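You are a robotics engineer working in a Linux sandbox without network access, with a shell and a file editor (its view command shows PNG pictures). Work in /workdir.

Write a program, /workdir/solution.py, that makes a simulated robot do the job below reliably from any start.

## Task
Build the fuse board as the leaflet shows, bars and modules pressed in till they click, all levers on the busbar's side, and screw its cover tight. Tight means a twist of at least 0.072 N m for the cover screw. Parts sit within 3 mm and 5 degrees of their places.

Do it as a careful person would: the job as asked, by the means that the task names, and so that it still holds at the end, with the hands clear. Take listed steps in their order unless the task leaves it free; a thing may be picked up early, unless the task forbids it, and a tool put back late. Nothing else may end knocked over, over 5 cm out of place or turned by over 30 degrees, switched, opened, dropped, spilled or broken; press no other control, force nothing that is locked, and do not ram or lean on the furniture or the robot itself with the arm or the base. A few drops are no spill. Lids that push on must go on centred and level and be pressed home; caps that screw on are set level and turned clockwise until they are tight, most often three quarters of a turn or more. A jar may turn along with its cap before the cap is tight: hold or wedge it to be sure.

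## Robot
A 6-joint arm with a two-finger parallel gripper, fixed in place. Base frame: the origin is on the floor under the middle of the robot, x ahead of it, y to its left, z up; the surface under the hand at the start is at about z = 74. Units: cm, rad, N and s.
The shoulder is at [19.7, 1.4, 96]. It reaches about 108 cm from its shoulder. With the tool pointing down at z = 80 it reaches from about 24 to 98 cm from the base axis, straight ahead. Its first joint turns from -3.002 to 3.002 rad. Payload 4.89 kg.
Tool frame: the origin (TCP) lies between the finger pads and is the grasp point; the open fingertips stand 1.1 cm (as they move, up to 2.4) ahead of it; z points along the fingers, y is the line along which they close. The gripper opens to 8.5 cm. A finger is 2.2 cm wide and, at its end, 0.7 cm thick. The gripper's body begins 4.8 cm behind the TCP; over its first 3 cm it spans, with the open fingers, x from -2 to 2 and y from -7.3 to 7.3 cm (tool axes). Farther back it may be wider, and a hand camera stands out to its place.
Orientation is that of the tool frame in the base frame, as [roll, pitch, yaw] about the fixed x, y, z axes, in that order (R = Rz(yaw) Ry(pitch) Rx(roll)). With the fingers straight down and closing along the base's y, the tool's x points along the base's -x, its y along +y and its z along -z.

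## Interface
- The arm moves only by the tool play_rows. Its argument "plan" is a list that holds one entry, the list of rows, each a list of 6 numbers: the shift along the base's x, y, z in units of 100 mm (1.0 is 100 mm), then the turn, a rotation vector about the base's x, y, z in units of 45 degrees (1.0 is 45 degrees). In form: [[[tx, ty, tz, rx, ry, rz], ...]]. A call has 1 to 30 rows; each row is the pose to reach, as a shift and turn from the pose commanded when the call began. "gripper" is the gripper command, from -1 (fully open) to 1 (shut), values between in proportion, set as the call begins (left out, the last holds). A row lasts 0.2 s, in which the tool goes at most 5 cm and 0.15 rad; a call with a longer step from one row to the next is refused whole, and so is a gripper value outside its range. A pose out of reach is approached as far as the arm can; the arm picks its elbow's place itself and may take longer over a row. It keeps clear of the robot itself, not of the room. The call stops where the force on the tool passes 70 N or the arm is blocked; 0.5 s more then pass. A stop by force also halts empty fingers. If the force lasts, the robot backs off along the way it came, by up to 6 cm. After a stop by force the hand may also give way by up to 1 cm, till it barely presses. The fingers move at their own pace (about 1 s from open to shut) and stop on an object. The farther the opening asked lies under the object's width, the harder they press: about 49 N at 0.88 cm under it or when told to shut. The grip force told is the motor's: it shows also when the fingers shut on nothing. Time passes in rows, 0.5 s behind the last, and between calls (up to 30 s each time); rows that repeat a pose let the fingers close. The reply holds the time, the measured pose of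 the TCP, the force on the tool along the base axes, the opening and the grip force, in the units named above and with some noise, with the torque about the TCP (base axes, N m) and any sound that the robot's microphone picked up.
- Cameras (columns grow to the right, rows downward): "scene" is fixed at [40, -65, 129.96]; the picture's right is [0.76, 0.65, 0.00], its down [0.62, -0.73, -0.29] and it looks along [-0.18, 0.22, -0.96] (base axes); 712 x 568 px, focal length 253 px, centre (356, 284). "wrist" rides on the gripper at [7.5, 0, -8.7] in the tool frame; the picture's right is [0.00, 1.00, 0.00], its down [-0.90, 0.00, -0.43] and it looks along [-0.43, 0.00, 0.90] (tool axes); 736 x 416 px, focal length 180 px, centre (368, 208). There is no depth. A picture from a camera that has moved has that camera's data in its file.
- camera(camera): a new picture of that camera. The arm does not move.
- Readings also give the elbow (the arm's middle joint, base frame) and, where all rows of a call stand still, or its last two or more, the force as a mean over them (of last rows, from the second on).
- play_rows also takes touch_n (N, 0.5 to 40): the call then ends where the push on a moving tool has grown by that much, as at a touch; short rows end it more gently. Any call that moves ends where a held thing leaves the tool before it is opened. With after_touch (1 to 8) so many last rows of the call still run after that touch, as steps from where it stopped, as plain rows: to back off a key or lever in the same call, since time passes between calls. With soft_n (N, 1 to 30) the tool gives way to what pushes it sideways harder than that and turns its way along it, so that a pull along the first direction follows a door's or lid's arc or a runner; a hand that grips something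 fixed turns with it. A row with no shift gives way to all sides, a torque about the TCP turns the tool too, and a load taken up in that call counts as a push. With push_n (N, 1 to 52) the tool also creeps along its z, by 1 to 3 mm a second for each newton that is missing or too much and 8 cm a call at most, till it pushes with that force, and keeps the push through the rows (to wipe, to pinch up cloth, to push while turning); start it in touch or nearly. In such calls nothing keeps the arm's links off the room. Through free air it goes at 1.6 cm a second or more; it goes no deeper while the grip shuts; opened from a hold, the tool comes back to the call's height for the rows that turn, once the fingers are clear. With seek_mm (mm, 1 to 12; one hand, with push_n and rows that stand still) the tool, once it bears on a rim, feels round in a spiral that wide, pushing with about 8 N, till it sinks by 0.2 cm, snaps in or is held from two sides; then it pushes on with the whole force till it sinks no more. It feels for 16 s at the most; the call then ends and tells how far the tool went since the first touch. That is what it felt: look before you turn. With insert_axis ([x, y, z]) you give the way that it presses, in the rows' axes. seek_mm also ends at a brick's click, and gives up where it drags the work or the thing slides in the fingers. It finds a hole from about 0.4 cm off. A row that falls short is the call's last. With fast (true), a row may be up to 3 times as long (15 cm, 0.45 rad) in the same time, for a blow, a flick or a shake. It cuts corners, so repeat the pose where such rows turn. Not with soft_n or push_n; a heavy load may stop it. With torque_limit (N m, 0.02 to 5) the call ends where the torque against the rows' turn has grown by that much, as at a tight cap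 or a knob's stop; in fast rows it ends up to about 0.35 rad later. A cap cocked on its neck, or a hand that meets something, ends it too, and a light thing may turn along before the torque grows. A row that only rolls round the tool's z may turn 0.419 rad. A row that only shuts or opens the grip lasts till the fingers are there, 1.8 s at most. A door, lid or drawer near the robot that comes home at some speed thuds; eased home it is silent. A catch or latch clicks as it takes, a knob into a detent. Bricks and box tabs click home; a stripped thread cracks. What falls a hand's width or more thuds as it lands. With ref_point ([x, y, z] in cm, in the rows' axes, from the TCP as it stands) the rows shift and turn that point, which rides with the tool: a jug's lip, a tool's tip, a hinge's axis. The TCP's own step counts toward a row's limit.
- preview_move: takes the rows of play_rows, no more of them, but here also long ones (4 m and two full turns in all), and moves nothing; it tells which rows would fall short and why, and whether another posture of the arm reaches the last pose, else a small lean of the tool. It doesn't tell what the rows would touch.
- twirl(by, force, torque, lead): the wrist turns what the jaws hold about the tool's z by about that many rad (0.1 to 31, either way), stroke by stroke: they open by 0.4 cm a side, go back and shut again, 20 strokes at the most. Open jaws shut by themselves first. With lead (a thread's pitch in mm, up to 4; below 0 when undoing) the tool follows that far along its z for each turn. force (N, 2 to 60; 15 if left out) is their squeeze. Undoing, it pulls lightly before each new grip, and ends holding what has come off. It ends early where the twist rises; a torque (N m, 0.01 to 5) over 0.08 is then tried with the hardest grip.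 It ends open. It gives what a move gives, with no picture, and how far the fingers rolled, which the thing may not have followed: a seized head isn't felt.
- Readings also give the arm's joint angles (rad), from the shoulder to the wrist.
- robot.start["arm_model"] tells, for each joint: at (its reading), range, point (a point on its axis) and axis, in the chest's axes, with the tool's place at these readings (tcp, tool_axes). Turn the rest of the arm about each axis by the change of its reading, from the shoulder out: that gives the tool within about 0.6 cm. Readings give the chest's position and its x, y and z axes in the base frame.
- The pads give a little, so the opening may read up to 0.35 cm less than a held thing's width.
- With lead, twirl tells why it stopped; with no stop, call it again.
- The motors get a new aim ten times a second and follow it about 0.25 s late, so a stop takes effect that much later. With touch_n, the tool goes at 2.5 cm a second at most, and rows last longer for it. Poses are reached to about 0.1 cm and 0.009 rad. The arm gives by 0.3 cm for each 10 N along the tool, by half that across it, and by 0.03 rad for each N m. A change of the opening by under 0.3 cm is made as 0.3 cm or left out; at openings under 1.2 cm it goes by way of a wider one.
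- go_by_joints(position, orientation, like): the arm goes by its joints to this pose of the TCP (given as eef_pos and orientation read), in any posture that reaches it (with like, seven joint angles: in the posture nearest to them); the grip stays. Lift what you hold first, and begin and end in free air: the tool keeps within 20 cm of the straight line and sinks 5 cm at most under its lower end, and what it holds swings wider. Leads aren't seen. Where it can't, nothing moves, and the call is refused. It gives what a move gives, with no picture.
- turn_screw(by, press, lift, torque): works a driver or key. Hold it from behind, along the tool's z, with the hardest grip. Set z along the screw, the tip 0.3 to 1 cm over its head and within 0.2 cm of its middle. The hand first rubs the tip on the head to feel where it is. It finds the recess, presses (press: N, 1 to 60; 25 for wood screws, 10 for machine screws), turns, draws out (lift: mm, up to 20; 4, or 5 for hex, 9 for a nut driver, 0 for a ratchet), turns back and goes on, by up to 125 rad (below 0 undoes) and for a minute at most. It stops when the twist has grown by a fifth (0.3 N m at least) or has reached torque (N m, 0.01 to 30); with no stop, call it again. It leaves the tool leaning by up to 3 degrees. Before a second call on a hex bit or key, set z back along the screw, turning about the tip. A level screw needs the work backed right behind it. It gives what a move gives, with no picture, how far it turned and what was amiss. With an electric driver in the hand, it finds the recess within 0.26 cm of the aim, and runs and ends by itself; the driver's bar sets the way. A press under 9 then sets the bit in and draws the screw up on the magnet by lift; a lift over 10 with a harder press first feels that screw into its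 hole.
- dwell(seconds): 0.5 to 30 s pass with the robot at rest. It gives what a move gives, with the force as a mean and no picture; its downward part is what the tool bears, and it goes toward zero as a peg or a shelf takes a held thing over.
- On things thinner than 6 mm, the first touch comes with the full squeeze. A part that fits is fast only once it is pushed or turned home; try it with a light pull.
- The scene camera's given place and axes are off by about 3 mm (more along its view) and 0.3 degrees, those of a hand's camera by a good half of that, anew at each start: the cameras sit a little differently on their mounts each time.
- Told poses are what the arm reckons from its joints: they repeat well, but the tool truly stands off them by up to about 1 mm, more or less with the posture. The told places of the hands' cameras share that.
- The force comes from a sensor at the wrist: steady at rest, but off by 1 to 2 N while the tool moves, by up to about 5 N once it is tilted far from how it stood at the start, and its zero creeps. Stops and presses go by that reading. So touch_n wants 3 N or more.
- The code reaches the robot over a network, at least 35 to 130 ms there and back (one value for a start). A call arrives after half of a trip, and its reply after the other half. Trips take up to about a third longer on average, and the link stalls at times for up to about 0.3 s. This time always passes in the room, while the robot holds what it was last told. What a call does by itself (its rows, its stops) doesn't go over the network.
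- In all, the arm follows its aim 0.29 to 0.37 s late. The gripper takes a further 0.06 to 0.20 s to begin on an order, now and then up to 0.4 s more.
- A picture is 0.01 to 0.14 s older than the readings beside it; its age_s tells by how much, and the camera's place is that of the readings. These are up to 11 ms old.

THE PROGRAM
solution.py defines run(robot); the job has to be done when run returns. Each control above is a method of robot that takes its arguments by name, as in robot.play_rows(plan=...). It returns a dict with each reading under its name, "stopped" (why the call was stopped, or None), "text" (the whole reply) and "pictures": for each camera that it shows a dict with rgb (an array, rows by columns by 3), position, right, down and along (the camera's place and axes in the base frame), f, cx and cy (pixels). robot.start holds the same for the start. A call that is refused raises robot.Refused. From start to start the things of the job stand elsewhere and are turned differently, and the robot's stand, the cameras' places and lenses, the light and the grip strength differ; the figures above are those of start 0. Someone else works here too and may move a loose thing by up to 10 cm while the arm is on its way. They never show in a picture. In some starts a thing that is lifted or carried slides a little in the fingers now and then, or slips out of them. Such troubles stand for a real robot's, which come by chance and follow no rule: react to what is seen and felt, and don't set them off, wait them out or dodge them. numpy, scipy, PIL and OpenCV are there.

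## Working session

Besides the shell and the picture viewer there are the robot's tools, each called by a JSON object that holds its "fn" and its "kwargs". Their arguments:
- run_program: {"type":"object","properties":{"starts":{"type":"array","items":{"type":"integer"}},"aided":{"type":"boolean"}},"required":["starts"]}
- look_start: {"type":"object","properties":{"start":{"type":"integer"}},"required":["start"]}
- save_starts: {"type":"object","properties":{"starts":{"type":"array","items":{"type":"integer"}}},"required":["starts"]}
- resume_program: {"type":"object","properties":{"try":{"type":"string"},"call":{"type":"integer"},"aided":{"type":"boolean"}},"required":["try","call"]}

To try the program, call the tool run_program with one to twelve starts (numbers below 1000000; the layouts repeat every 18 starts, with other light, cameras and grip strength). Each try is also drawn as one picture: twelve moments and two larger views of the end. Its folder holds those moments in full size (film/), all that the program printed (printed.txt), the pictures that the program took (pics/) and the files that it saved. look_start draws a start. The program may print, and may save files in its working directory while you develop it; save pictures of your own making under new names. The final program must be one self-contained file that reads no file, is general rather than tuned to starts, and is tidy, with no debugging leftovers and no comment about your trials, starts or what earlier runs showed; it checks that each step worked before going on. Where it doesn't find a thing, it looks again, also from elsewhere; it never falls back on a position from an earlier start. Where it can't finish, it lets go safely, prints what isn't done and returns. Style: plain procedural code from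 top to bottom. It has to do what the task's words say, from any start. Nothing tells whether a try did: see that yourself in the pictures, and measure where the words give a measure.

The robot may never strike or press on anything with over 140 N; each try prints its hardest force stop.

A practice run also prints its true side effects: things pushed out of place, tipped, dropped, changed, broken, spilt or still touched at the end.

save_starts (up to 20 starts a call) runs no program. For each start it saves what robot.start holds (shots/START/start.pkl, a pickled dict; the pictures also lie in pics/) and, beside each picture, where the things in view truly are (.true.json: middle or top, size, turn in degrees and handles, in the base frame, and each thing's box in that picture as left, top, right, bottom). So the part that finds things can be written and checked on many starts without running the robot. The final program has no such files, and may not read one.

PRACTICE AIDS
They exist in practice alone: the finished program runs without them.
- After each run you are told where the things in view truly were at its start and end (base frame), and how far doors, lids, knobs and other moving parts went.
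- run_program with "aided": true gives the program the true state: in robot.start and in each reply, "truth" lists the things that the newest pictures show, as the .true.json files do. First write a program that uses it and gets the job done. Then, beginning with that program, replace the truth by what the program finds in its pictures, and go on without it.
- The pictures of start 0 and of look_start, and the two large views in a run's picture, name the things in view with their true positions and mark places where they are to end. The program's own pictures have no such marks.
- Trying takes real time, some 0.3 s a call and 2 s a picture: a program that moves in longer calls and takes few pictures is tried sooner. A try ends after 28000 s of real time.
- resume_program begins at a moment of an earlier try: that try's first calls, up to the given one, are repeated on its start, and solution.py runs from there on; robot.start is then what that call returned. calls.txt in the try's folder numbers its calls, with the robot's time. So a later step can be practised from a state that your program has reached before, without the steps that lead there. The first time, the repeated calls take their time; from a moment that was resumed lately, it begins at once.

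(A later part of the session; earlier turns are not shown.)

```bash
cd /workdir && ls -la . src exp && cat build.sh && cat src/a_head.py src/b_arm.py
```

```text
.:
total 204
drwxr-xr-x  9 agent agent  4096 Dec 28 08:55 .
drwxr-xr-x 22 root  root   4096 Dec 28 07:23 ..
-rwxr-xr-x  1 agent agent    89 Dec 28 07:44 build.sh
-rw-r--r--  1 agent agent   183 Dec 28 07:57 crop.py
-rw-r--r--  1 agent agent  2023 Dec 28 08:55 dev.py
drwxr-xr-x  2 agent agent  4096 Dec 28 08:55 exp
-rw-r--r--  1 agent agent  1670 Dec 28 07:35 f1.py
-rw-r--r--  1 agent agent  2616 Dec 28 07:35 f2.py
-rw-r--r--  1 agent agent  1349 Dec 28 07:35 f2m.py
-rw-r--r--  1 agent agent  1305 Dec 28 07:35 f3.py
-rw-r--r--  1 agent agent  1097 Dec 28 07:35 f4.py
-rw-r--r--  1 agent agent  4869 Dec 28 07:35 fitdev.py
-rw-r--r--  1 agent agent  2303 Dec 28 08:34 lf.py
-rw-r--r--  1 agent agent  1485 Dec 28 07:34 meas.py
drwxr-xr-x  2 agent agent  4096 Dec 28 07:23 pics
drwxr-xr-x 41 agent agent  4096 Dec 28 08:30 runs
drwxr-xr-x 20 agent agent  4096 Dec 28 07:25 shots
-rw-r--r--  1 agent agent 43154 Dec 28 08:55 solution.py
drwxr-xr-x  2 agent agent  4096 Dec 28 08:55 src
-rw-r--r--  1 agent agent  2266 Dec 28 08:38 st1.py
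-rw-r--r--  1 agent agent   603 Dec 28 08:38 st2.py
-rw-r--r--  1 agent agent  1736 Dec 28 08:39 st3.py
drwxr-xr-x  3 agent agent  4096 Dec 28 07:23 start0
-rw-r--r--  1 agent agent 21948 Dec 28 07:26 starts.txt
-rw-r--r--  1 agent agent   854 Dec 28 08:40 t1.py
-rw-r--r--  1 agent agent  2148 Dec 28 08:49 t2.py
-rw-r--r--  1 agent agent  1001 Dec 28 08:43 t3.py
-rw-r--r--  1 agent agent  1124 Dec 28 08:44 t4.py
-rw-r--r--  1 agent agent  1253 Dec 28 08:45 t5.py
-rw-r--r--  1 agent agent  1220 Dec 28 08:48 t6.py
-rw-r--r--  1 agent agent  1186 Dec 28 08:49 t7.py
drwxr-xr-x  2 agent agent  4096 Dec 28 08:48 v
-rw-r--r--  1 agent agent   543 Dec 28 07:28 view.py

exp:
total 92
drwxr-xr-x 2 agent agent 4096 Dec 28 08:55 .
drwxr-xr-x 9 agent agent 4096 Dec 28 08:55 ..
-rw-r--r-- 1 agent agent 1432 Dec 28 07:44 dbg.py
-rw-r--r-- 1 agent agent  992 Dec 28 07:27 e1.py
-rw-r--r-- 1 agent agent  958 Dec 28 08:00 e10.py
-rw-r--r-- 1 agent agent  467 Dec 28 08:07 e11.py
-rw-r--r-- 1 agent agent  455 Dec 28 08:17 e12.py
-rw-r--r-- 1 agent agent 1267 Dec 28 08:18 e13.py
-rw-r--r-- 1 agent agent 1166 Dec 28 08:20 e14.py
-rw-r--r-- 1 agent agent 1233 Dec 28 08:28 e15.py
-rw-r--r-- 1 agent agent  899 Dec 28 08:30 e16.py
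-rw-r--r-- 1 agent agent 1402 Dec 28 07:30 e2.py
-rw-r--r-- 1 agent agent  893 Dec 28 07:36 e3.py
-rw-r--r-- 1 agent agent 1374 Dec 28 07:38 e4.py
-rw-r--r-- 1 agent agent 2700 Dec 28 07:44 e5.py
-rw-r--r-- 1 agent agent 1497 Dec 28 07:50 e6.py
-rw-r--r-- 1 agent agent  370 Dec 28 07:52 e7.py
-rw-r--r-- 1 agent agent 1567 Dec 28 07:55 e8.py
-rw-r--r-- 1 agent agent  547 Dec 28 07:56 e9.py
-rw-r--r-- 1 agent agent 3784 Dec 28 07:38 lib0.py
-rw-r--r-- 1 agent agent 1102 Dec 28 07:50 lib1.py
-rw-r--r-- 1 agent agent  792 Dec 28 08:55 r1.py
-rw-r--r-- 1 agent agent  775 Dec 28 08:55 trace.py

src:
total 60
drwxr-xr-x 2 agent agent  4096 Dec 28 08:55 .
drwxr-xr-x 9 agent agent  4096 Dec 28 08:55 ..
-rw-r--r-- 1 agent agent  4311 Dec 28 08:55 a_head.py
-rw-r--r-- 1 agent agent  7367 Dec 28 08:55 b_arm.py
-rw-r--r-- 1 agent agent  6708 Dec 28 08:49 c_parts.py
-rw-r--r-- 1 agent agent 14398 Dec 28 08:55 d_vision.py
-rw-r--r-- 1 agent agent  8108 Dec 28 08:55 e_world.py
-rw-r--r-- 1 agent agent   695 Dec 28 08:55 z_run.py
#!/bin/bash
# usage: build.sh [extra files]
cd /workdir; cat src/*.py "$@" > solution.py
"""Builds the fuse board. Lengths are in cm; poses are 4 x 4 matrices in the base frame."""
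from functools import lru_cache
from types import SimpleNamespace

import cv2
import numpy as np
from scipy.ndimage import distance_transform_edt, gaussian_filter1d
from scipy.spatial.transform import Rotation

UP = np.array([0.0, 0.0, 1.0])
AXES = np.eye(3)
NO_BOXES = np.zeros((0, 15))

arm = SimpleNamespace()
world = SimpleNamespace()


class Trouble(Exception):
    """A step did not work out."""


# ---------------------------------------------------------------- geometry

def pose(turn=AXES, place=(0, 0, 0)):
    T = np.eye(4)
    T[:3, :3], T[:3, 3] = turn, place
    return T


def shift(x=0.0, y=0.0, z=0.0):
    return pose(place=(x, y, z))


def spin(axis, degrees):
    c, s = np.cos(np.radians(degrees)), np.sin(np.radians(degrees))
    i, j = (axis + 1) % 3, (axis + 2) % 3
    T = np.eye(4)
    T[i, i], T[i, j], T[j, i], T[j, j] = c, -s, s, c
    return T


def inverse(T):
    return pose(T[:3, :3].T, -T[:3, :3].T @ T[:3, 3])


def apply(T, points):
    return np.asarray(points, float) @ T[:3, :3].T + T[:3, 3]


def unit(v):
    return np.asarray(v, float) / np.linalg.norm(v)


def rotation_vector(R):
    return Rotation.from_matrix(R).as_rotvec()


def rotation_matrix(v):
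    return Rotation.from_rotvec(v).as_matrix()


def degrees_between(A, B):
    return np.degrees(np.linalg.norm(rotation_vector(A[:3, :3] @ B[:3, :3].T)))


def distance(A, B):
    return np.linalg.norm(A[:3, 3] - B[:3, 3])


def raised(T, height):
    return shift(z=height) @ T


def swung(T, centre, degrees):
    """T turned about the upright line through the centre."""
    return pose(place=centre) @ spin(2, degrees) @ pose(place=-centre) @ T


def heading(v):
    return np.degrees(np.arctan2(v[1], v[0]))


def solids(bounds, T=np.eye(4)):
    """Boxes given by their two corners, as rows of centre, half size and axes, placed at T."""
    bounds = np.asarray(bounds, float).reshape(-1, 2, 3)
    axes = np.tile(T[:3, :3].ravel(), (len(bounds), 1))
    return np.hstack([apply(T, bounds.mean(1)), abs(bounds[:, 1] - bounds[:, 0]) / 2, axes])


def moved(T, boxes):
    axes = T[:3, :3] @ boxes[:, 6:].reshape(-1, 3, 3)
    return np.hstack([apply(T, boxes[:, :3]), boxes[:, 3:6], axes.reshape(-1, 9)])


def extent(boxes):
    """Half size of each box along the base axes."""
    return (abs(boxes[:, 6:].reshape(-1, 3, 3)) * boxes[:, None, 3:6]).sum(2)


def corners_of(boxes):
    signs = np.indices((2, 2, 2)).reshape(3, -1).T * 2 - 1
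    return boxes[:, None, :3] + signs * boxes[:, None, 3:6] @ boxes[:, 6:].reshape(-1, 3, 3).transpose(0, 2, 1)


def lowest(boxes):
    return (boxes[:, 2] - extent(boxes)[:, 2]).min()


def gap(A, B, most=3.0):
    """The least distance between two sets of boxes, by separating axes; below 0 where they overlap."""
    if not len(A) or not len(B):
        return most
    apart = abs(A[:, None, :3] - B[None, :, :3]) - extent(A)[:, None] - extent(B)[None]
    i, j = np.nonzero(apart.max(2) < most)
    if not len(i):
        return most
    a, b = A[i, 6:].reshape(-1, 3, 3), B[j, 6:].reshape(-1, 3, 3)
    ea, eb = a.transpose(0, 2, 1), b.transpose(0, 2, 1)
    axes = np.concatenate([ea, eb, np.cross(ea[:, :, None], eb[:, None]).reshape(-1, 9, 3)], 1)
    length = np.linalg.norm(axes, axis=2)
    room = abs(axes @ (A[i, :3] - B[j, :3])[:, :, None]) - abs(axes @ a) @ A[i, 3:6, None] - abs(axes @ b) @ B[j, 3:6, None]
    room = np.where(length > 0.05, room[:, :, 0] / np.maximum(length, 0.05), -np.inf)
    return min(most, room.max(1).min())


def first_hit(starts, ways, boxes, skin=0.0):
    """For each ray, after how many lengths of its way it enters a box, and which box that is."""
    if not len(boxes):
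        return np.full(len(ways), np.inf), np.zeros(len(ways), int)
    axes = boxes[:, 6:].reshape(-1, 3, 3).transpose(0, 2, 1)
    start = (axes @ np.atleast_2d(starts).T - axes @ boxes[:, :3, None]).astype(np.float32)
    pace = 1 / ((axes @ ways.T).astype(np.float32) + np.float32(1e-9))
    middle, spread = -start * pace, (boxes[:, 3:6, None] + skin).astype(np.float32) * abs(pace)
    enter, leave = (middle - spread).max(1), (middle + spread).min(1)
    enter[(enter >= leave) | (leave <= 0)] = np.inf
    return enter.min(0), enter.argmin(0)

# ---------------------------------------------------------------- the arm and its hand

UPPER_ARM, FOREARM, WRIST_SIDE, WRIST_OUT, TOOL_LENGTH = 42.5, 39.2, 13.4, 10.0, 24.2
JOINT_LOW = np.array([-1.84, -1.6, 0.22, -1.1, 0.22, -2.98])
JOINT_HIGH = np.array([2.9, 1.9, 2.75, 4.7, 2.9, 2.98])
FLIP = np.diag([-1.0, 1.0, -1.0])
FULL_OPENING = 8.52
PAD = 1.1
SPRING = 0.03
CAMERA = np.array([7.5, 0.0, -8.7])


def joints_for(T):
    """The six joint angles that put the tool at T, the elbow up; the arm is straight where T is too far."""
    wrist = T[:3, 3] - TOOL_LENGTH * T[:3, 2] - arm.base
    out = np.sqrt(max(wrist[0] ** 2 + wrist[1] ** 2 - WRIST_SIDE ** 2, 1.0))
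    q1 = np.arctan2(wrist[1], wrist[0]) - np.arctan2(WRIST_SIDE, out)
    M = spin(2, -np.degrees(q1))[:3, :3] @ T[:3, :3] @ FLIP
    pitch, roll, q6 = np.arctan2(M[0, 2], M[2, 2]), -np.arcsin(np.clip(M[1, 2], -1, 1)), -np.arctan2(M[1, 0], M[1, 1])
    out, high = out - WRIST_OUT * np.cos(pitch), wrist[2] + WRIST_OUT * np.sin(pitch)
    q3 = np.arccos(np.clip((out ** 2 + high ** 2 - UPPER_ARM ** 2 - FOREARM ** 2) / (2 * UPPER_ARM * FOREARM), -1, 1))
    q2 = np.arctan2(out, high) - np.arctan2(FOREARM * np.sin(q3), UPPER_ARM + FOREARM * np.cos(q3))
    return np.array([q1, q2, q3, q2 + q3 - pitch, np.pi / 2 - roll, q6])


def links_at(q):
    """Frames of the forearm's end, of the wrist's middle and of the tool at these joint angles."""
    d = np.degrees(q)
    forearm = (pose(place=arm.base) @ spin(2, d[0]) @ spin(1, d[1]) @ shift(z=UPPER_ARM)
               @ spin(1, d[2]) @ shift(z=FOREARM))
    wrist = forearm @ spin(1, -d[3]) @ shift(y=WRIST_SIDE)
    return forearm, wrist, wrist @ shift(x=WRIST_OUT) @ spin(0, 90 - d[4]) @ pose(FLIP) @ spin(2, d[5]) @ shift(z=TOOL_LENGTH)


def reachable(T):
    q = joints_for(T)
    return bool((q > JOINT_LOW).all() and (q < JOINT_HIGH).all())


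def strain(T):
    """Grows as the joints near their limits and as the tool leans."""
    q = joints_for(T)
    return np.exp(-3 * np.minimum(q - JOINT_LOW, JOINT_HIGH - q)).sum() + 1 + T[2, 2]


def fingertip(opening):
    """How far the fingertips stand ahead of the TCP."""
    return np.sqrt(5.715 ** 2 - ((opening - 1.1) / 2) ** 2) - 3.255


def pads(opening):
    y, z = opening / 2, fingertip(opening)
    return solids([[(-PAD, s * y, z - 3.75), (PAD, s * (y + 0.7), z)] for s in (-1, 1)])


@lru_cache(maxsize=200)
def hand(opening):
    """The gripper's outline in the tool frame."""
    y, z = opening / 2, fingertip(opening)
    bounds = [[(-2, -4.2, -10.3), (2, 4.2, -7)], [(-2, -2.5, -7), (2, 2.5, -4.8)],
              [(-5.7, -1.8, -13.2), (-3, 1.8, -8.4)], [(3, -0.8, -13.6), (7.5, 0.8, -11)]]
    parts = [pads(opening), solids([(-1.75, -1.8, -3.4), (1.75, 1.8, -0.1)], pose(place=CAMERA) @ spin(1, -25.5))]
    parts += [solids([(-3.9, -1.6, -29), (3.9, 1.6, -10.2)], spin(2, a)) for a in (0, 45, 90, 135)]
    for s in (-1, 1):
        bounds += [[(-0.8, s * y, z - 3.9), (0.8, s * (y + 1.25), z - 0.6)]]
        knuckle, elbow = (y + 2.2, z - 5.0), (5.9 + 0.6 * min(opening / 4, 1), -7.0 - 0.31 * opening)
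        for start, end, half_x, half in (((1.3, -7.8), (y + 0.75, z - 4.3), 2.0, 0.6), (knuckle, elbow, 1.3, 0.85),
                                         ((y + 0.8, z - 4.7), knuckle, 1.3, 0.7), ((3.1, -8.4), elbow, 1.0, 0.85)):
            way = np.subtract(end, start) * (s, 1)
            along = shift(0, s * start[0], start[1]) @ spin(0, heading(way))
            parts.append(solids([(-half_x, -half, -half), (half_x, np.linalg.norm(way) + half, half)], along))
    return np.vstack(parts + [solids(bounds)])


def arm_outline(T):
    forearm, wrist, _ = links_at(joints_for(T))
    return np.vstack([solids([(-4, -5.5, -FOREARM), (4, 7, 4)], forearm), solids([(-5.5, -7, -4), (14, 4, 4)], wrist)])


def tool_down(place, camera_heading):
    """The tool pointing straight down, with its camera on the side given in degrees."""
    return pose(place=place) @ spin(2, camera_heading + 180) @ pose(FLIP)


def note(reply):
    arm.reply = reply
    arm.at = pose(Rotation.from_euler("xyz", reply["orientation"]).as_matrix(), reply["eef_pos"])
    arm.opening = reply["gripper_width"]
    arm.force = np.array(reply.get("mean force", reply["contact_force"]))
    arm.heard += " ".join(line for line in reply["text"].splitlines() if line.startswith("heard"))


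def play(poses, **options):
    """Moves the tool through the poses, one to a row. Returns whether it got to the last one."""
    for first in range(0, len(poses), 30):
        part = poses[first:first + 30]
        rows = [np.r_[(T[:3, 3] - arm.aim[:3, 3]) / 10, rotation_vector(T[:3, :3] @ arm.aim[:3, :3].T) / (np.pi / 4)].tolist()
                for T in part]
        note(arm.robot.play_rows(plan=[rows], **options))
        if arm.reply["stopped"] or "out of reach" in arm.reply["text"]:
            arm.aim = arm.at
            return False
        arm.aim = part[-1]
    return True


def line(A, B, step=4.0):
    way, turn = B[:3, 3] - A[:3, 3], rotation_vector(B[:3, :3] @ A[:3, :3].T)
    count = max(1, int(np.ceil(max(np.linalg.norm(way) / step, np.linalg.norm(turn) / 0.12))))
    return [pose(rotation_matrix(turn * k / count) @ A[:3, :3], A[:3, 3] + way * k / count) for k in range(1, count + 1)]


def glide(T, step=4.0):
    return play(line(arm.aim, T, step) + [T])


def settle(T):
    """Brings the tool to T in free air, and takes out what the arm falls short by."""
    for _ in range(3):
        arm.aim = arm.at
        if np.linalg.norm(arm.at[:3, 3] - T[:3, 3]) < 0.025 and degrees_between(arm.at, T) < 0.2:
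            break
        glide(T, 1.0)
    arm.aim = arm.at


def feel(T, newtons=5.0, step=0.4):
    """Moves slowly to T. Returns whether the tool touched something on its way."""
    return not play(line(arm.aim, T, step), touch_n=newtons)


def set_opening(opening, rows=1):
    play([arm.aim] * rows, gripper=float(np.clip(1 - 2 * opening / FULL_OPENING, -1, 1)))


def rise_needed(T, outline):
    """How far the tool has to go up from T for the outline, given in its frame, and the wrist to pass over everything."""
    return max(0.0, world.bench + world.headroom - min(lowest(moved(T, outline)), lowest(arm_outline(T))))


def route(A, B):
    """Poses from A up over everything, across by the joints, and down to B."""
    outline = np.vstack([hand(arm.opening), arm.load])

    def above(T):
        return raised(T, rise_needed(T, outline))

    def inside(T):
        for _ in range(20):
            if joints_for(T)[2] > JOINT_LOW[2] and gap(np.vstack([moved(T, outline), arm_outline(T)]), world.tall) >= 3:
                break
            T = shift(*1.5 * unit((arm.base - T[:3, 3]) * (1, 1, 0))) @ T
        return T

    start, end = joints_for(above(A)), joints_for(above(B))
    count = int(np.ceil(abs(end - start).max() / 0.1))
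    corners = [inside(above(links_at(start + (end - start) * k / count)[2])) for k in range(1, count)]
    poses = []
    for corner in [above(A), above(A)] + corners + [above(B), above(B), B]:
        poses += line(poses[-1] if poses else A, corner)
    return poses


def travel(T):
    """Takes the tool and its load to T by way of free air."""
    if not play(route(arm.aim, T)):
        raise Trouble("the arm was stopped on its way: " + str(arm.reply["stopped"] or "out of reach"))
    arm.aim = arm.at
```

```bash
cd /workdir && cat src/c_parts.py src/e_world.py src/z_run.py
```

```text
# ---------------------------------------------------------------- the parts

WOOD, ORANGE, RED, YELLOW, GREEN, BLUE, PALE, DARK, STEEL, BRASS, HOLE, PLAIN, UNSEEN = range(13)


def block(colour, x, y, z):
    """A coloured box. Each extent is a half size or a pair of bounds."""
    return colour, np.transpose([(-s, s) if np.isscalar(s) else sorted(s) for s in (x, y, z)])


def decal(colour, x, y, z):
    return block(colour, x, y, (z - 0.04, z + 0.002))


def around(middle, half):
    return middle - half, middle + half


def mirrored(axis, *blocks):
    return list(blocks) + [(colour, np.sort(bounds * (1 - 2 * AXES[axis]), 0)) for colour, bounds in blocks]


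def edges_of(colours, bounds, spacing):
    """Points along the edges that show, and the direction of the edge at each."""
    points, ways = [], []
    for low, high in bounds:
        for a, b, c in ((0, 1, 2), (1, 2, 0), (2, 0, 1)):
            if high[a] - low[a] < 0.25:
                continue
            count = max(1, int((high[a] - low[a]) / spacing))
            along = low[a] + (np.arange(count) + 0.5) / count * (high[a] - low[a])
            for u in (low[b], high[b]):
                for v in (low[c], high[c]):
                    on = along[:, None] * AXES[a] + u * AXES[b] + v * AXES[c]
                    probes = on[:, None, None] + 0.03 * np.array([[i * AXES[b] + j * AXES[c]] for i in (-1, 1) for j in (-1, 1)])
                    inside = ((probes > bounds[:, 0]) & (probes < bounds[:, 1])).all(3)
                    paint = np.where(inside.any(2), colours[::-1][inside[:, :, ::-1].argmax(2)], -1)
                    filled, ordered = (paint >= 0).sum(1), np.sort(paint, 1)
                    shows = (filled % 2 == 1) | ((filled == 2) & (ordered[:, 2] != ordered[:, 3]))
                    points.append(on[shows])
                    ways.append(np.tile(AXES[a], (shows.sum(), 1)))
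    return np.vstack(points), np.vstack(ways)


def kind_of(name, blocks, rests, grain=0.25):
    """A kind of thing: how it looks, the room that it takes, and the ways in which it can rest on the bench."""
    colours, bounds = np.array([b[0] for b in blocks]), np.array([b[1] for b in blocks])
    boxes, shown = solids(bounds), colours != UNSEEN
    bulk = boxes[boxes[:, 3:6].min(1) > 0.05]
    middle = (bounds.min((0, 1)) + bounds.max((0, 1))) / 2
    rests = [shift(*-apply(T, middle)[:2], T[2, 3] or -lowest(moved(T, bulk))) @ pose(T[:3, :3]) for T in rests]
    points, ways = edges_of(colours[shown], bounds[shown], 1.2 * grain)
    return SimpleNamespace(name=name, boxes=boxes[shown], colours=colours[shown], bulk=bulk, middle=middle, points=points, ways=ways,
                           radius=np.linalg.norm(bounds.max((0, 1)) - middle), rests=rests, grain=grain, grasps=[])


def module(name, half, colour):
    return kind_of(name, [block(PALE, half, 4.09, (0.48, 4.68)), block(PALE, half, 2.22, (4.68, 7.0)),
                          *mirrored(1, block(PALE, half, (1.82, 4.09), (0, 0.48))),
                          block(colour, half - 0.21, (-1.5, -0.42), (7.0, 7.75)), decal(colour, half - 0.1, (0.2, 0.9), 7.0)],
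                   [UPRIGHT, spin(1, 90), spin(1, -90)])


def bar(name, colour):
    return kind_of(name, [block(colour, 4.0, 0.6, (0, 1.5)), block(BRASS, 3.7, 0.45, (1.5, 2.4))], [UPRIGHT, spin(0, 90)])


def trough(colour, x, y, half):
    return ([block(colour, around(x, half + 0.22), around(y + s * 0.8, 0.11), (1.6, 3.7)) for s in (-1, 1)]
            + [block(colour, around(x + s * (half + 0.11), 0.11), around(y, 0.69), (1.6, 3.7)) for s in (-1, 1)]
            + [block(colour, around(x, half), around(y, 0.69), (1.6, 3.25))])


UPRIGHT = np.eye(4)
MARKS = [(GREEN, -7.2, 0.7), (GREEN, -5.4, 0.7), (BLUE, -3.6, 0.7), (BLUE, -1.8, 0.7),
         (ORANGE, 0, 0.7), (ORANGE, 1.8, 0.7), (YELLOW, 4.5, 1.6), (RED, 8.1, 1.6)]
CASE = kind_of("case", [
    block(WOOD, 15, 11.2, (0, 1.3)), block(PALE, 13, 10, (1.3, 1.6)), block(PALE, 13, (-10, -9.73), (1.6, 7.4)),
    block(PALE, 13, (9.73, 10), (1.6, 4.4)), block(PALE, 4.2, (9.73, 10), (4.4, 7.4)), block(PALE, 10, 1.7, (1.6, 3.04)),
    *mirrored(0, block(PALE, (12.73, 13), 9.73, (1.6, 7.4)), block(PALE, (7.8, 13), (9.73, 10), (4.4, 7.4)),
              block(PALE, (10, 10.57), 1.9, (1.6, 4.55)), block(UNSEEN, around(11.7, 0.5), 0.5, (1.6, 7.4))),
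    *trough(GREEN, -5.6, 6.6, 4.1), *trough(BLUE, 5.6, 6.6, 4.1), *trough(PALE, -1.8, -6.6, 7.59),
    *[decal(colour, around(x, half), 1.2, 3.04) for colour, x, half in MARKS]], [UPRIGHT], 0.5)
COVER = kind_of("cover", [
    *mirrored(1, block(PALE, 13.42, (2.42, 10.4), (0.8, 1.1)), block(PALE, 10, (2.43, 3.31), (1.1, 2.6)),
              block(PALE, 13.42, (10.15, 10.4), (0, 0.8))),
    *mirrored(0, block(PALE, (10.09, 13.42), 2.42, (0.8, 1.1)), block(PALE, (13.17, 13.42), 10.15, (0, 0.8))),
    decal(YELLOW, 10.05, (-9.32, -6.81), 1.1)], [UPRIGHT], 0.5)
BUSBAR = kind_of("busbar", [
    block(DARK, 7.5, 0.6, (0, 1.6)), block(ORANGE, 7.2, 0.25, (1.6, 1.9)), block(UNSEEN, 7.5, 0.6, (1.6, 2.6)),
    *[block(ORANGE, around(1.8 * k - 6.3, 0.27), 0.25, (1.9, 2.6)) for k in range(8)]], [UPRIGHT, spin(0, 90), spin(1, 90)])
ENTRY = kind_of("cable entry", [*mirrored(1, block(DARK, 2.3, (0.22, 0.69), (0, 3.4))), block(DARK, 1.71, 0.22, (0.4, 3.4))],
                [UPRIGHT, spin(0, 90)])
BLANK = kind_of("blanking module", [block(PALE, 0.88, 2.22, (0.48, 6.95)), *mirrored(1, block(PLAIN, 0.88, (1.82, 2.22), (0, 0.48)))],
                [UPRIGHT, spin(1, 90)])
EARTH_BAR, NEUTRAL_BAR = bar("earth bar", GREEN), bar("neutral bar", BLUE)
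MAIN_SWITCH, LEAKAGE_SWITCH = module("main switch", 1.78, RED), module("earth leakage switch", 1.78, YELLOW)
ORANGE_BREAKER, BLUE_BREAKER, GREEN_BREAKER = (module(name + " lever breaker", 0.88, colour)
                                               for name, colour in (("orange", ORANGE), ("blue", BLUE), ("green", GREEN)))
SCREW = kind_of("screw", [block(STEEL, 0.02, 0.4, 0.155), block(STEEL, 0.02, 0.2, (-1.355, -0.155)),
                          block(UNSEEN, 0.4, 0.4, 0.155), block(UNSEEN, 0.2, 0.2, (-1.355, -0.155))],
                [shift(z=0.42) @ spin(1, 80.5)], 0.15)
DRIVER = kind_of("screwdriver", [
    block(STEEL, 0.02, 0.25, (0, 10.2)), block(YELLOW, 0.02, 1.3, (10.2, 12.7)), block(DARK, 0.02, 1.55, (12.7, 19.2)),
    block(YELLOW, 0.02, 1.4, (19.2, 20.7)), block(UNSEEN, 0.25, 0.25, (0, 10.2)), block(UNSEEN, 1.6, 1.6, (10.2, 20.7))],
    [shift(z=0.535) @ spin(1, 86.9)], 0.35)
SCREW_STAND = kind_of("screw stand", [block(WOOD, 3.7, 1.7, (0, 1.2)), *mirrored(0, decal(HOLE, around(2, 0.25), 0.25, 1.2))], [UPRIGHT])
LEAFLET = kind_of("leaflet", [block(PALE, 21, (0, 33), (-0.4, 0))], [spin(0, 60)], 1.0)


# ---------------------------------------------------------------- finding things

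STOCK = [(CASE, 1), (LEAFLET, 1), (COVER, 1), (DRIVER, 1), (MAIN_SWITCH, 1), (LEAKAGE_SWITCH, 1), (EARTH_BAR, 1), (NEUTRAL_BAR, 1),
         (GREEN_BREAKER, 2), (BLUE_BREAKER, 2), (ORANGE_BREAKER, 2), (BUSBAR, 1), (BLANK, 1), (ENTRY, 2), (SCREW_STAND, 1), (SCREW, 2)]
SURE = 0.2


def obstacles(*but):
    """The room that the things take, but for those named."""
    return np.vstack([NO_BOXES] + [moved(t.pose, t.kind.bulk) for t in world.things if not any(t is b for b in but)])


def middle_of(thing):
    return apply(thing.pose, thing.kind.middle)


def look(camera="wrist"):
    return view_of(camera, arm.robot.camera(camera=camera)["pictures"][camera])


def vantage(place, away, lean, side, roll):
    """The tool pose whose camera is so far from the place, leaning from over it to a side counted from the robot's."""
    return (pose(place=place) @ spin(2, heading(arm.base - place) + side) @ spin(1, lean) @ spin(2, roll - side)
            @ tool_down((0, 0, 0), 0) @ shift(*(-CAMERA - (0, 0, away))))


def look_from(choices):
    """A view from the first of these tool poses that is free; None if there is none."""
    boxes, outline = obstacles(arm.held), np.vstack([hand(arm.opening), arm.load])
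    for T in choices:
        high = raised(T, rise_needed(T, outline))
        if reachable(T) and reachable(high) and gap(np.vstack([moved(T, outline), moved(high, outline), arm_outline(T)]), boxes) > 1.5:
            travel(T)
            return look()
    return None


def look_at(place, away, rolls=(0, 60, -60, 120, -120)):
    return look_from(vantage(place, away + more, lean, 0, roll) for lean in (0, 12, 24, 36) for more in (0, 5) for roll in rolls)


def bench_outline(views):
    """The corners of the largest stretch of wood within reach."""
    low, cells = np.array([-20.0, -130.0]), (150, 260)
    x, y = np.meshgrid(np.arange(cells[0]) + low[0], np.arange(cells[1]) + low[1])
    wood = (cv2.blur(plan_view(views, WOOD, np.r_[low, world.bench], cells, 1.0), (3, 3)) > 0.6) & (np.hypot(x - arm.base[0], y) < 120)
    count, labels = cv2.connectedComponents(cv2.morphologyEx(np.uint8(wood), cv2.MORPH_OPEN, np.ones((2, 2))))
    if count == 1:
        return np.float32([low, low + (cells[0], 0), low + cells, low + (0, cells[1])])
    sizes = np.bincount(labels.ravel())[1:]
    main = labels == 1 + sizes.argmax()
    near = cv2.dilate(np.uint8(main), np.ones((5, 5))) > 0
    bench = np.isin(labels, [k for k in np.unique(labels[near]) if k and sizes[k - 1] > 60])
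    return cv2.boxPoints(cv2.minAreaRect(np.float32(np.c_[x[bench], y[bench]])))


def sweep(radius, away=34):
    """Looks down on the bench from places along an arc about the robot."""
    places = [np.r_[arm.base[:2] + radius * spin(2, a)[:2, 0], world.bench] for a in np.arange(-90, 90, np.degrees(away * 0.62 / radius))]
    while True:
        world.outline = bench_outline(world.views)
        open_places = [p for p in places if cv2.pointPolygonTest(world.outline, tuple(p[:2]), True) > -6]
        if not open_places:
            return
        place = min(open_places, key=lambda p: np.linalg.norm(p - arm.at[:3, 3]))
        places = [p for p in places if p is not place]
        world.views += filter(None, [look_at(place, away)])


def find(kind, views, low, high, others, count=1):
    """Up to so many poses at which the views show a thing of this kind, each with its score, the best first."""
    rated, found = [], []
    for rest in kind.rests:
        for T in search(kind, rest, views, low, high, 4 + 3 * count, others):
            sharpest = sorted(views, key=lambda v: -sample(v.weight, project(v, apply(T, [kind.middle])))[0, 0])[:4]
            T, share = fit(kind, align(kind, T, sharpest, others, 2.5 * kind.grain), sharpest, others)
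            rated.append((share * likeness(kind, T, views, others), T))
    for score, T in sorted(rated, key=lambda r: -r[0]):
        if len(found) < count and score > 0.05 and gap(moved(T, kind.bulk), others) > -0.3:
            found.append((score, T))
            others = np.vstack([others, moved(T, kind.bulk)])
    return found


def take_stock(stock):
    """Adds the things of these kinds that the survey's views show."""
    for kind, count in stock:
        for _, T in find(kind, world.views, world.outline.min(0) - 3, world.outline.max(0) + 3, obstacles(), count):
            world.things.append(SimpleNamespace(kind=kind, pose=T))
    world.tall = np.vstack([NO_BOXES] + [moved(t.pose, t.kind.bulk) for t in world.things if t.kind is LEAFLET])


def calibrate(case):
    """Finds how the hand's camera sits on its mount, and the bench's height, from views of the case all round."""
    place = middle_of(case)
    views = [look_from(vantage(place, 24 + more, lean, side, roll + turn) for more in (0, 6) for turn in (0, 25, -25))
             for lean, side, roll in ((0, 0, 0), (30, 0, 80), (28, -90, 140), (28, 90, -80), (15, 0, -140))]
    views = [view for view in views if view]
    found = find(CASE, views, place[:2] - 14, place[:2] + 14, NO_BOXES) if len(views) > 1 else []
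    if not found:
        raise Trouble("the case was not seen well enough")
    T, reaches = align(CASE, found[0][1], views, NO_BOXES, 0.5), (4, 3, 2, 1.5, 1.5, 1.5)
    T, _ = fit(CASE, T, views, freedom=np.eye(6)[[0, 1, 2, 5]], reaches=reaches, mount=True)
    if abs(T[2, 3] - world.bench) > 0.3:
        world.bench = T[2, 3]
    T[2, 3] = world.bench
    case.pose, _ = fit(CASE, T, views, reaches=reaches[2:], mount=True)


def survey():
    """Looks the bench over, and lists what is on it."""
    for radius in (56, 42, 68):
        sweep(radius)
        world.things = []
        take_stock(STOCK[:2])
        if len(world.things) == 2:
            break
    else:
        raise Trouble("the case and the leaflet were not found")
    world.case = world.things[0]
    calibrate(world.case)
    sweep(82)
    world.things = [world.case]
    take_stock(STOCK[1:])
    world.headroom = 12.0


def refit(thing, view, slack=0.5):
    """Corrects a thing's pose from one view. Returns whether the view bore it out."""
    others = np.vstack([obstacles(thing, arm.held), moved(arm.at, arm.load)])
    T, share = fit(thing.kind, align(thing.kind, thing.pose, [view], others, slack), [view], others)
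    if share > 0.36:
        thing.pose = T
    return share > 0.36


def locate(thing):
    """Makes sure of a thing's pose by a close look. If it isn't there, looks around it, then all over the bench."""
    for around_it, away in ((3, 0), (15, 32), (150, 34), (150, 22)):
        others, place = obstacles(thing, arm.held), middle_of(thing)
        if around_it > 15:
            world.views = [look("scene")]
            outline = world.outline
            for radius in np.arange(46, 95, 0.6 * away):
                sweep(radius, away)
            views, world.outline = world.views, outline
        elif away:
            views = [look_at(np.r_[place[:2], world.bench], away, rolls) for rolls in ((-70, -30, 0), (70, 30, 0))]
        for _ in range(3 if away else 0):
            low, high = np.maximum(place[:2] - around_it, world.outline.min(0) - 3), np.minimum(place[:2] + around_it, world.outline.max(0) + 3)
            found = find(thing.kind, [view for view in views if view], low, high, others)
            if not found:
                break
            if confirm(thing, found[0][1]):
                return
            others = np.vstack([others, moved(found[0][1], thing.kind.bulk)])
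        if not away and confirm(thing, thing.pose):
            return
    raise Trouble(f"the {thing.kind.name} was not found")


def confirm(thing, T):
    """Looks closely at where a thing is thought to be. Returns whether it is there."""
    kind, place = thing.kind, apply(T, thing.kind.middle)
    view = look_at(place, 15 + kind.radius)
    found = find(kind, [view], place[:2] - 3, place[:2] + 3, obstacles(thing, arm.held)) if view else []
    if found and found[0][0] > SURE:
        thing.pose = found[0][1]
    return bool(found) and found[0][0] > SURE


def begin(robot):
    arm.robot, arm.heard, arm.held, arm.load = robot, "", None, NO_BOXES
    arm.base = np.array(robot.start["chest position"]) + 6 * np.array(robot.start["chest axes"][0])
    note(robot.start)
    arm.aim = arm.at
    world.bench, world.headroom, world.tall, world.things = 74.0, 20.0, NO_BOXES, []
    world.mount = {"wrist": np.eye(4), "scene": np.eye(4)}
    world.tints = {"wrist": [], "scene": []}
    world.views = [view_of(camera, picture) for camera, picture in robot.start["pictures"].items()]
    swing = np.degrees(-1.5 - joints_for(arm.at)[0])
    if swing > 0:
        play([swung(arm.aim, arm.base, a) for a in np.linspace(0, swing, int(swing / 3) + 2)[1:]])
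```

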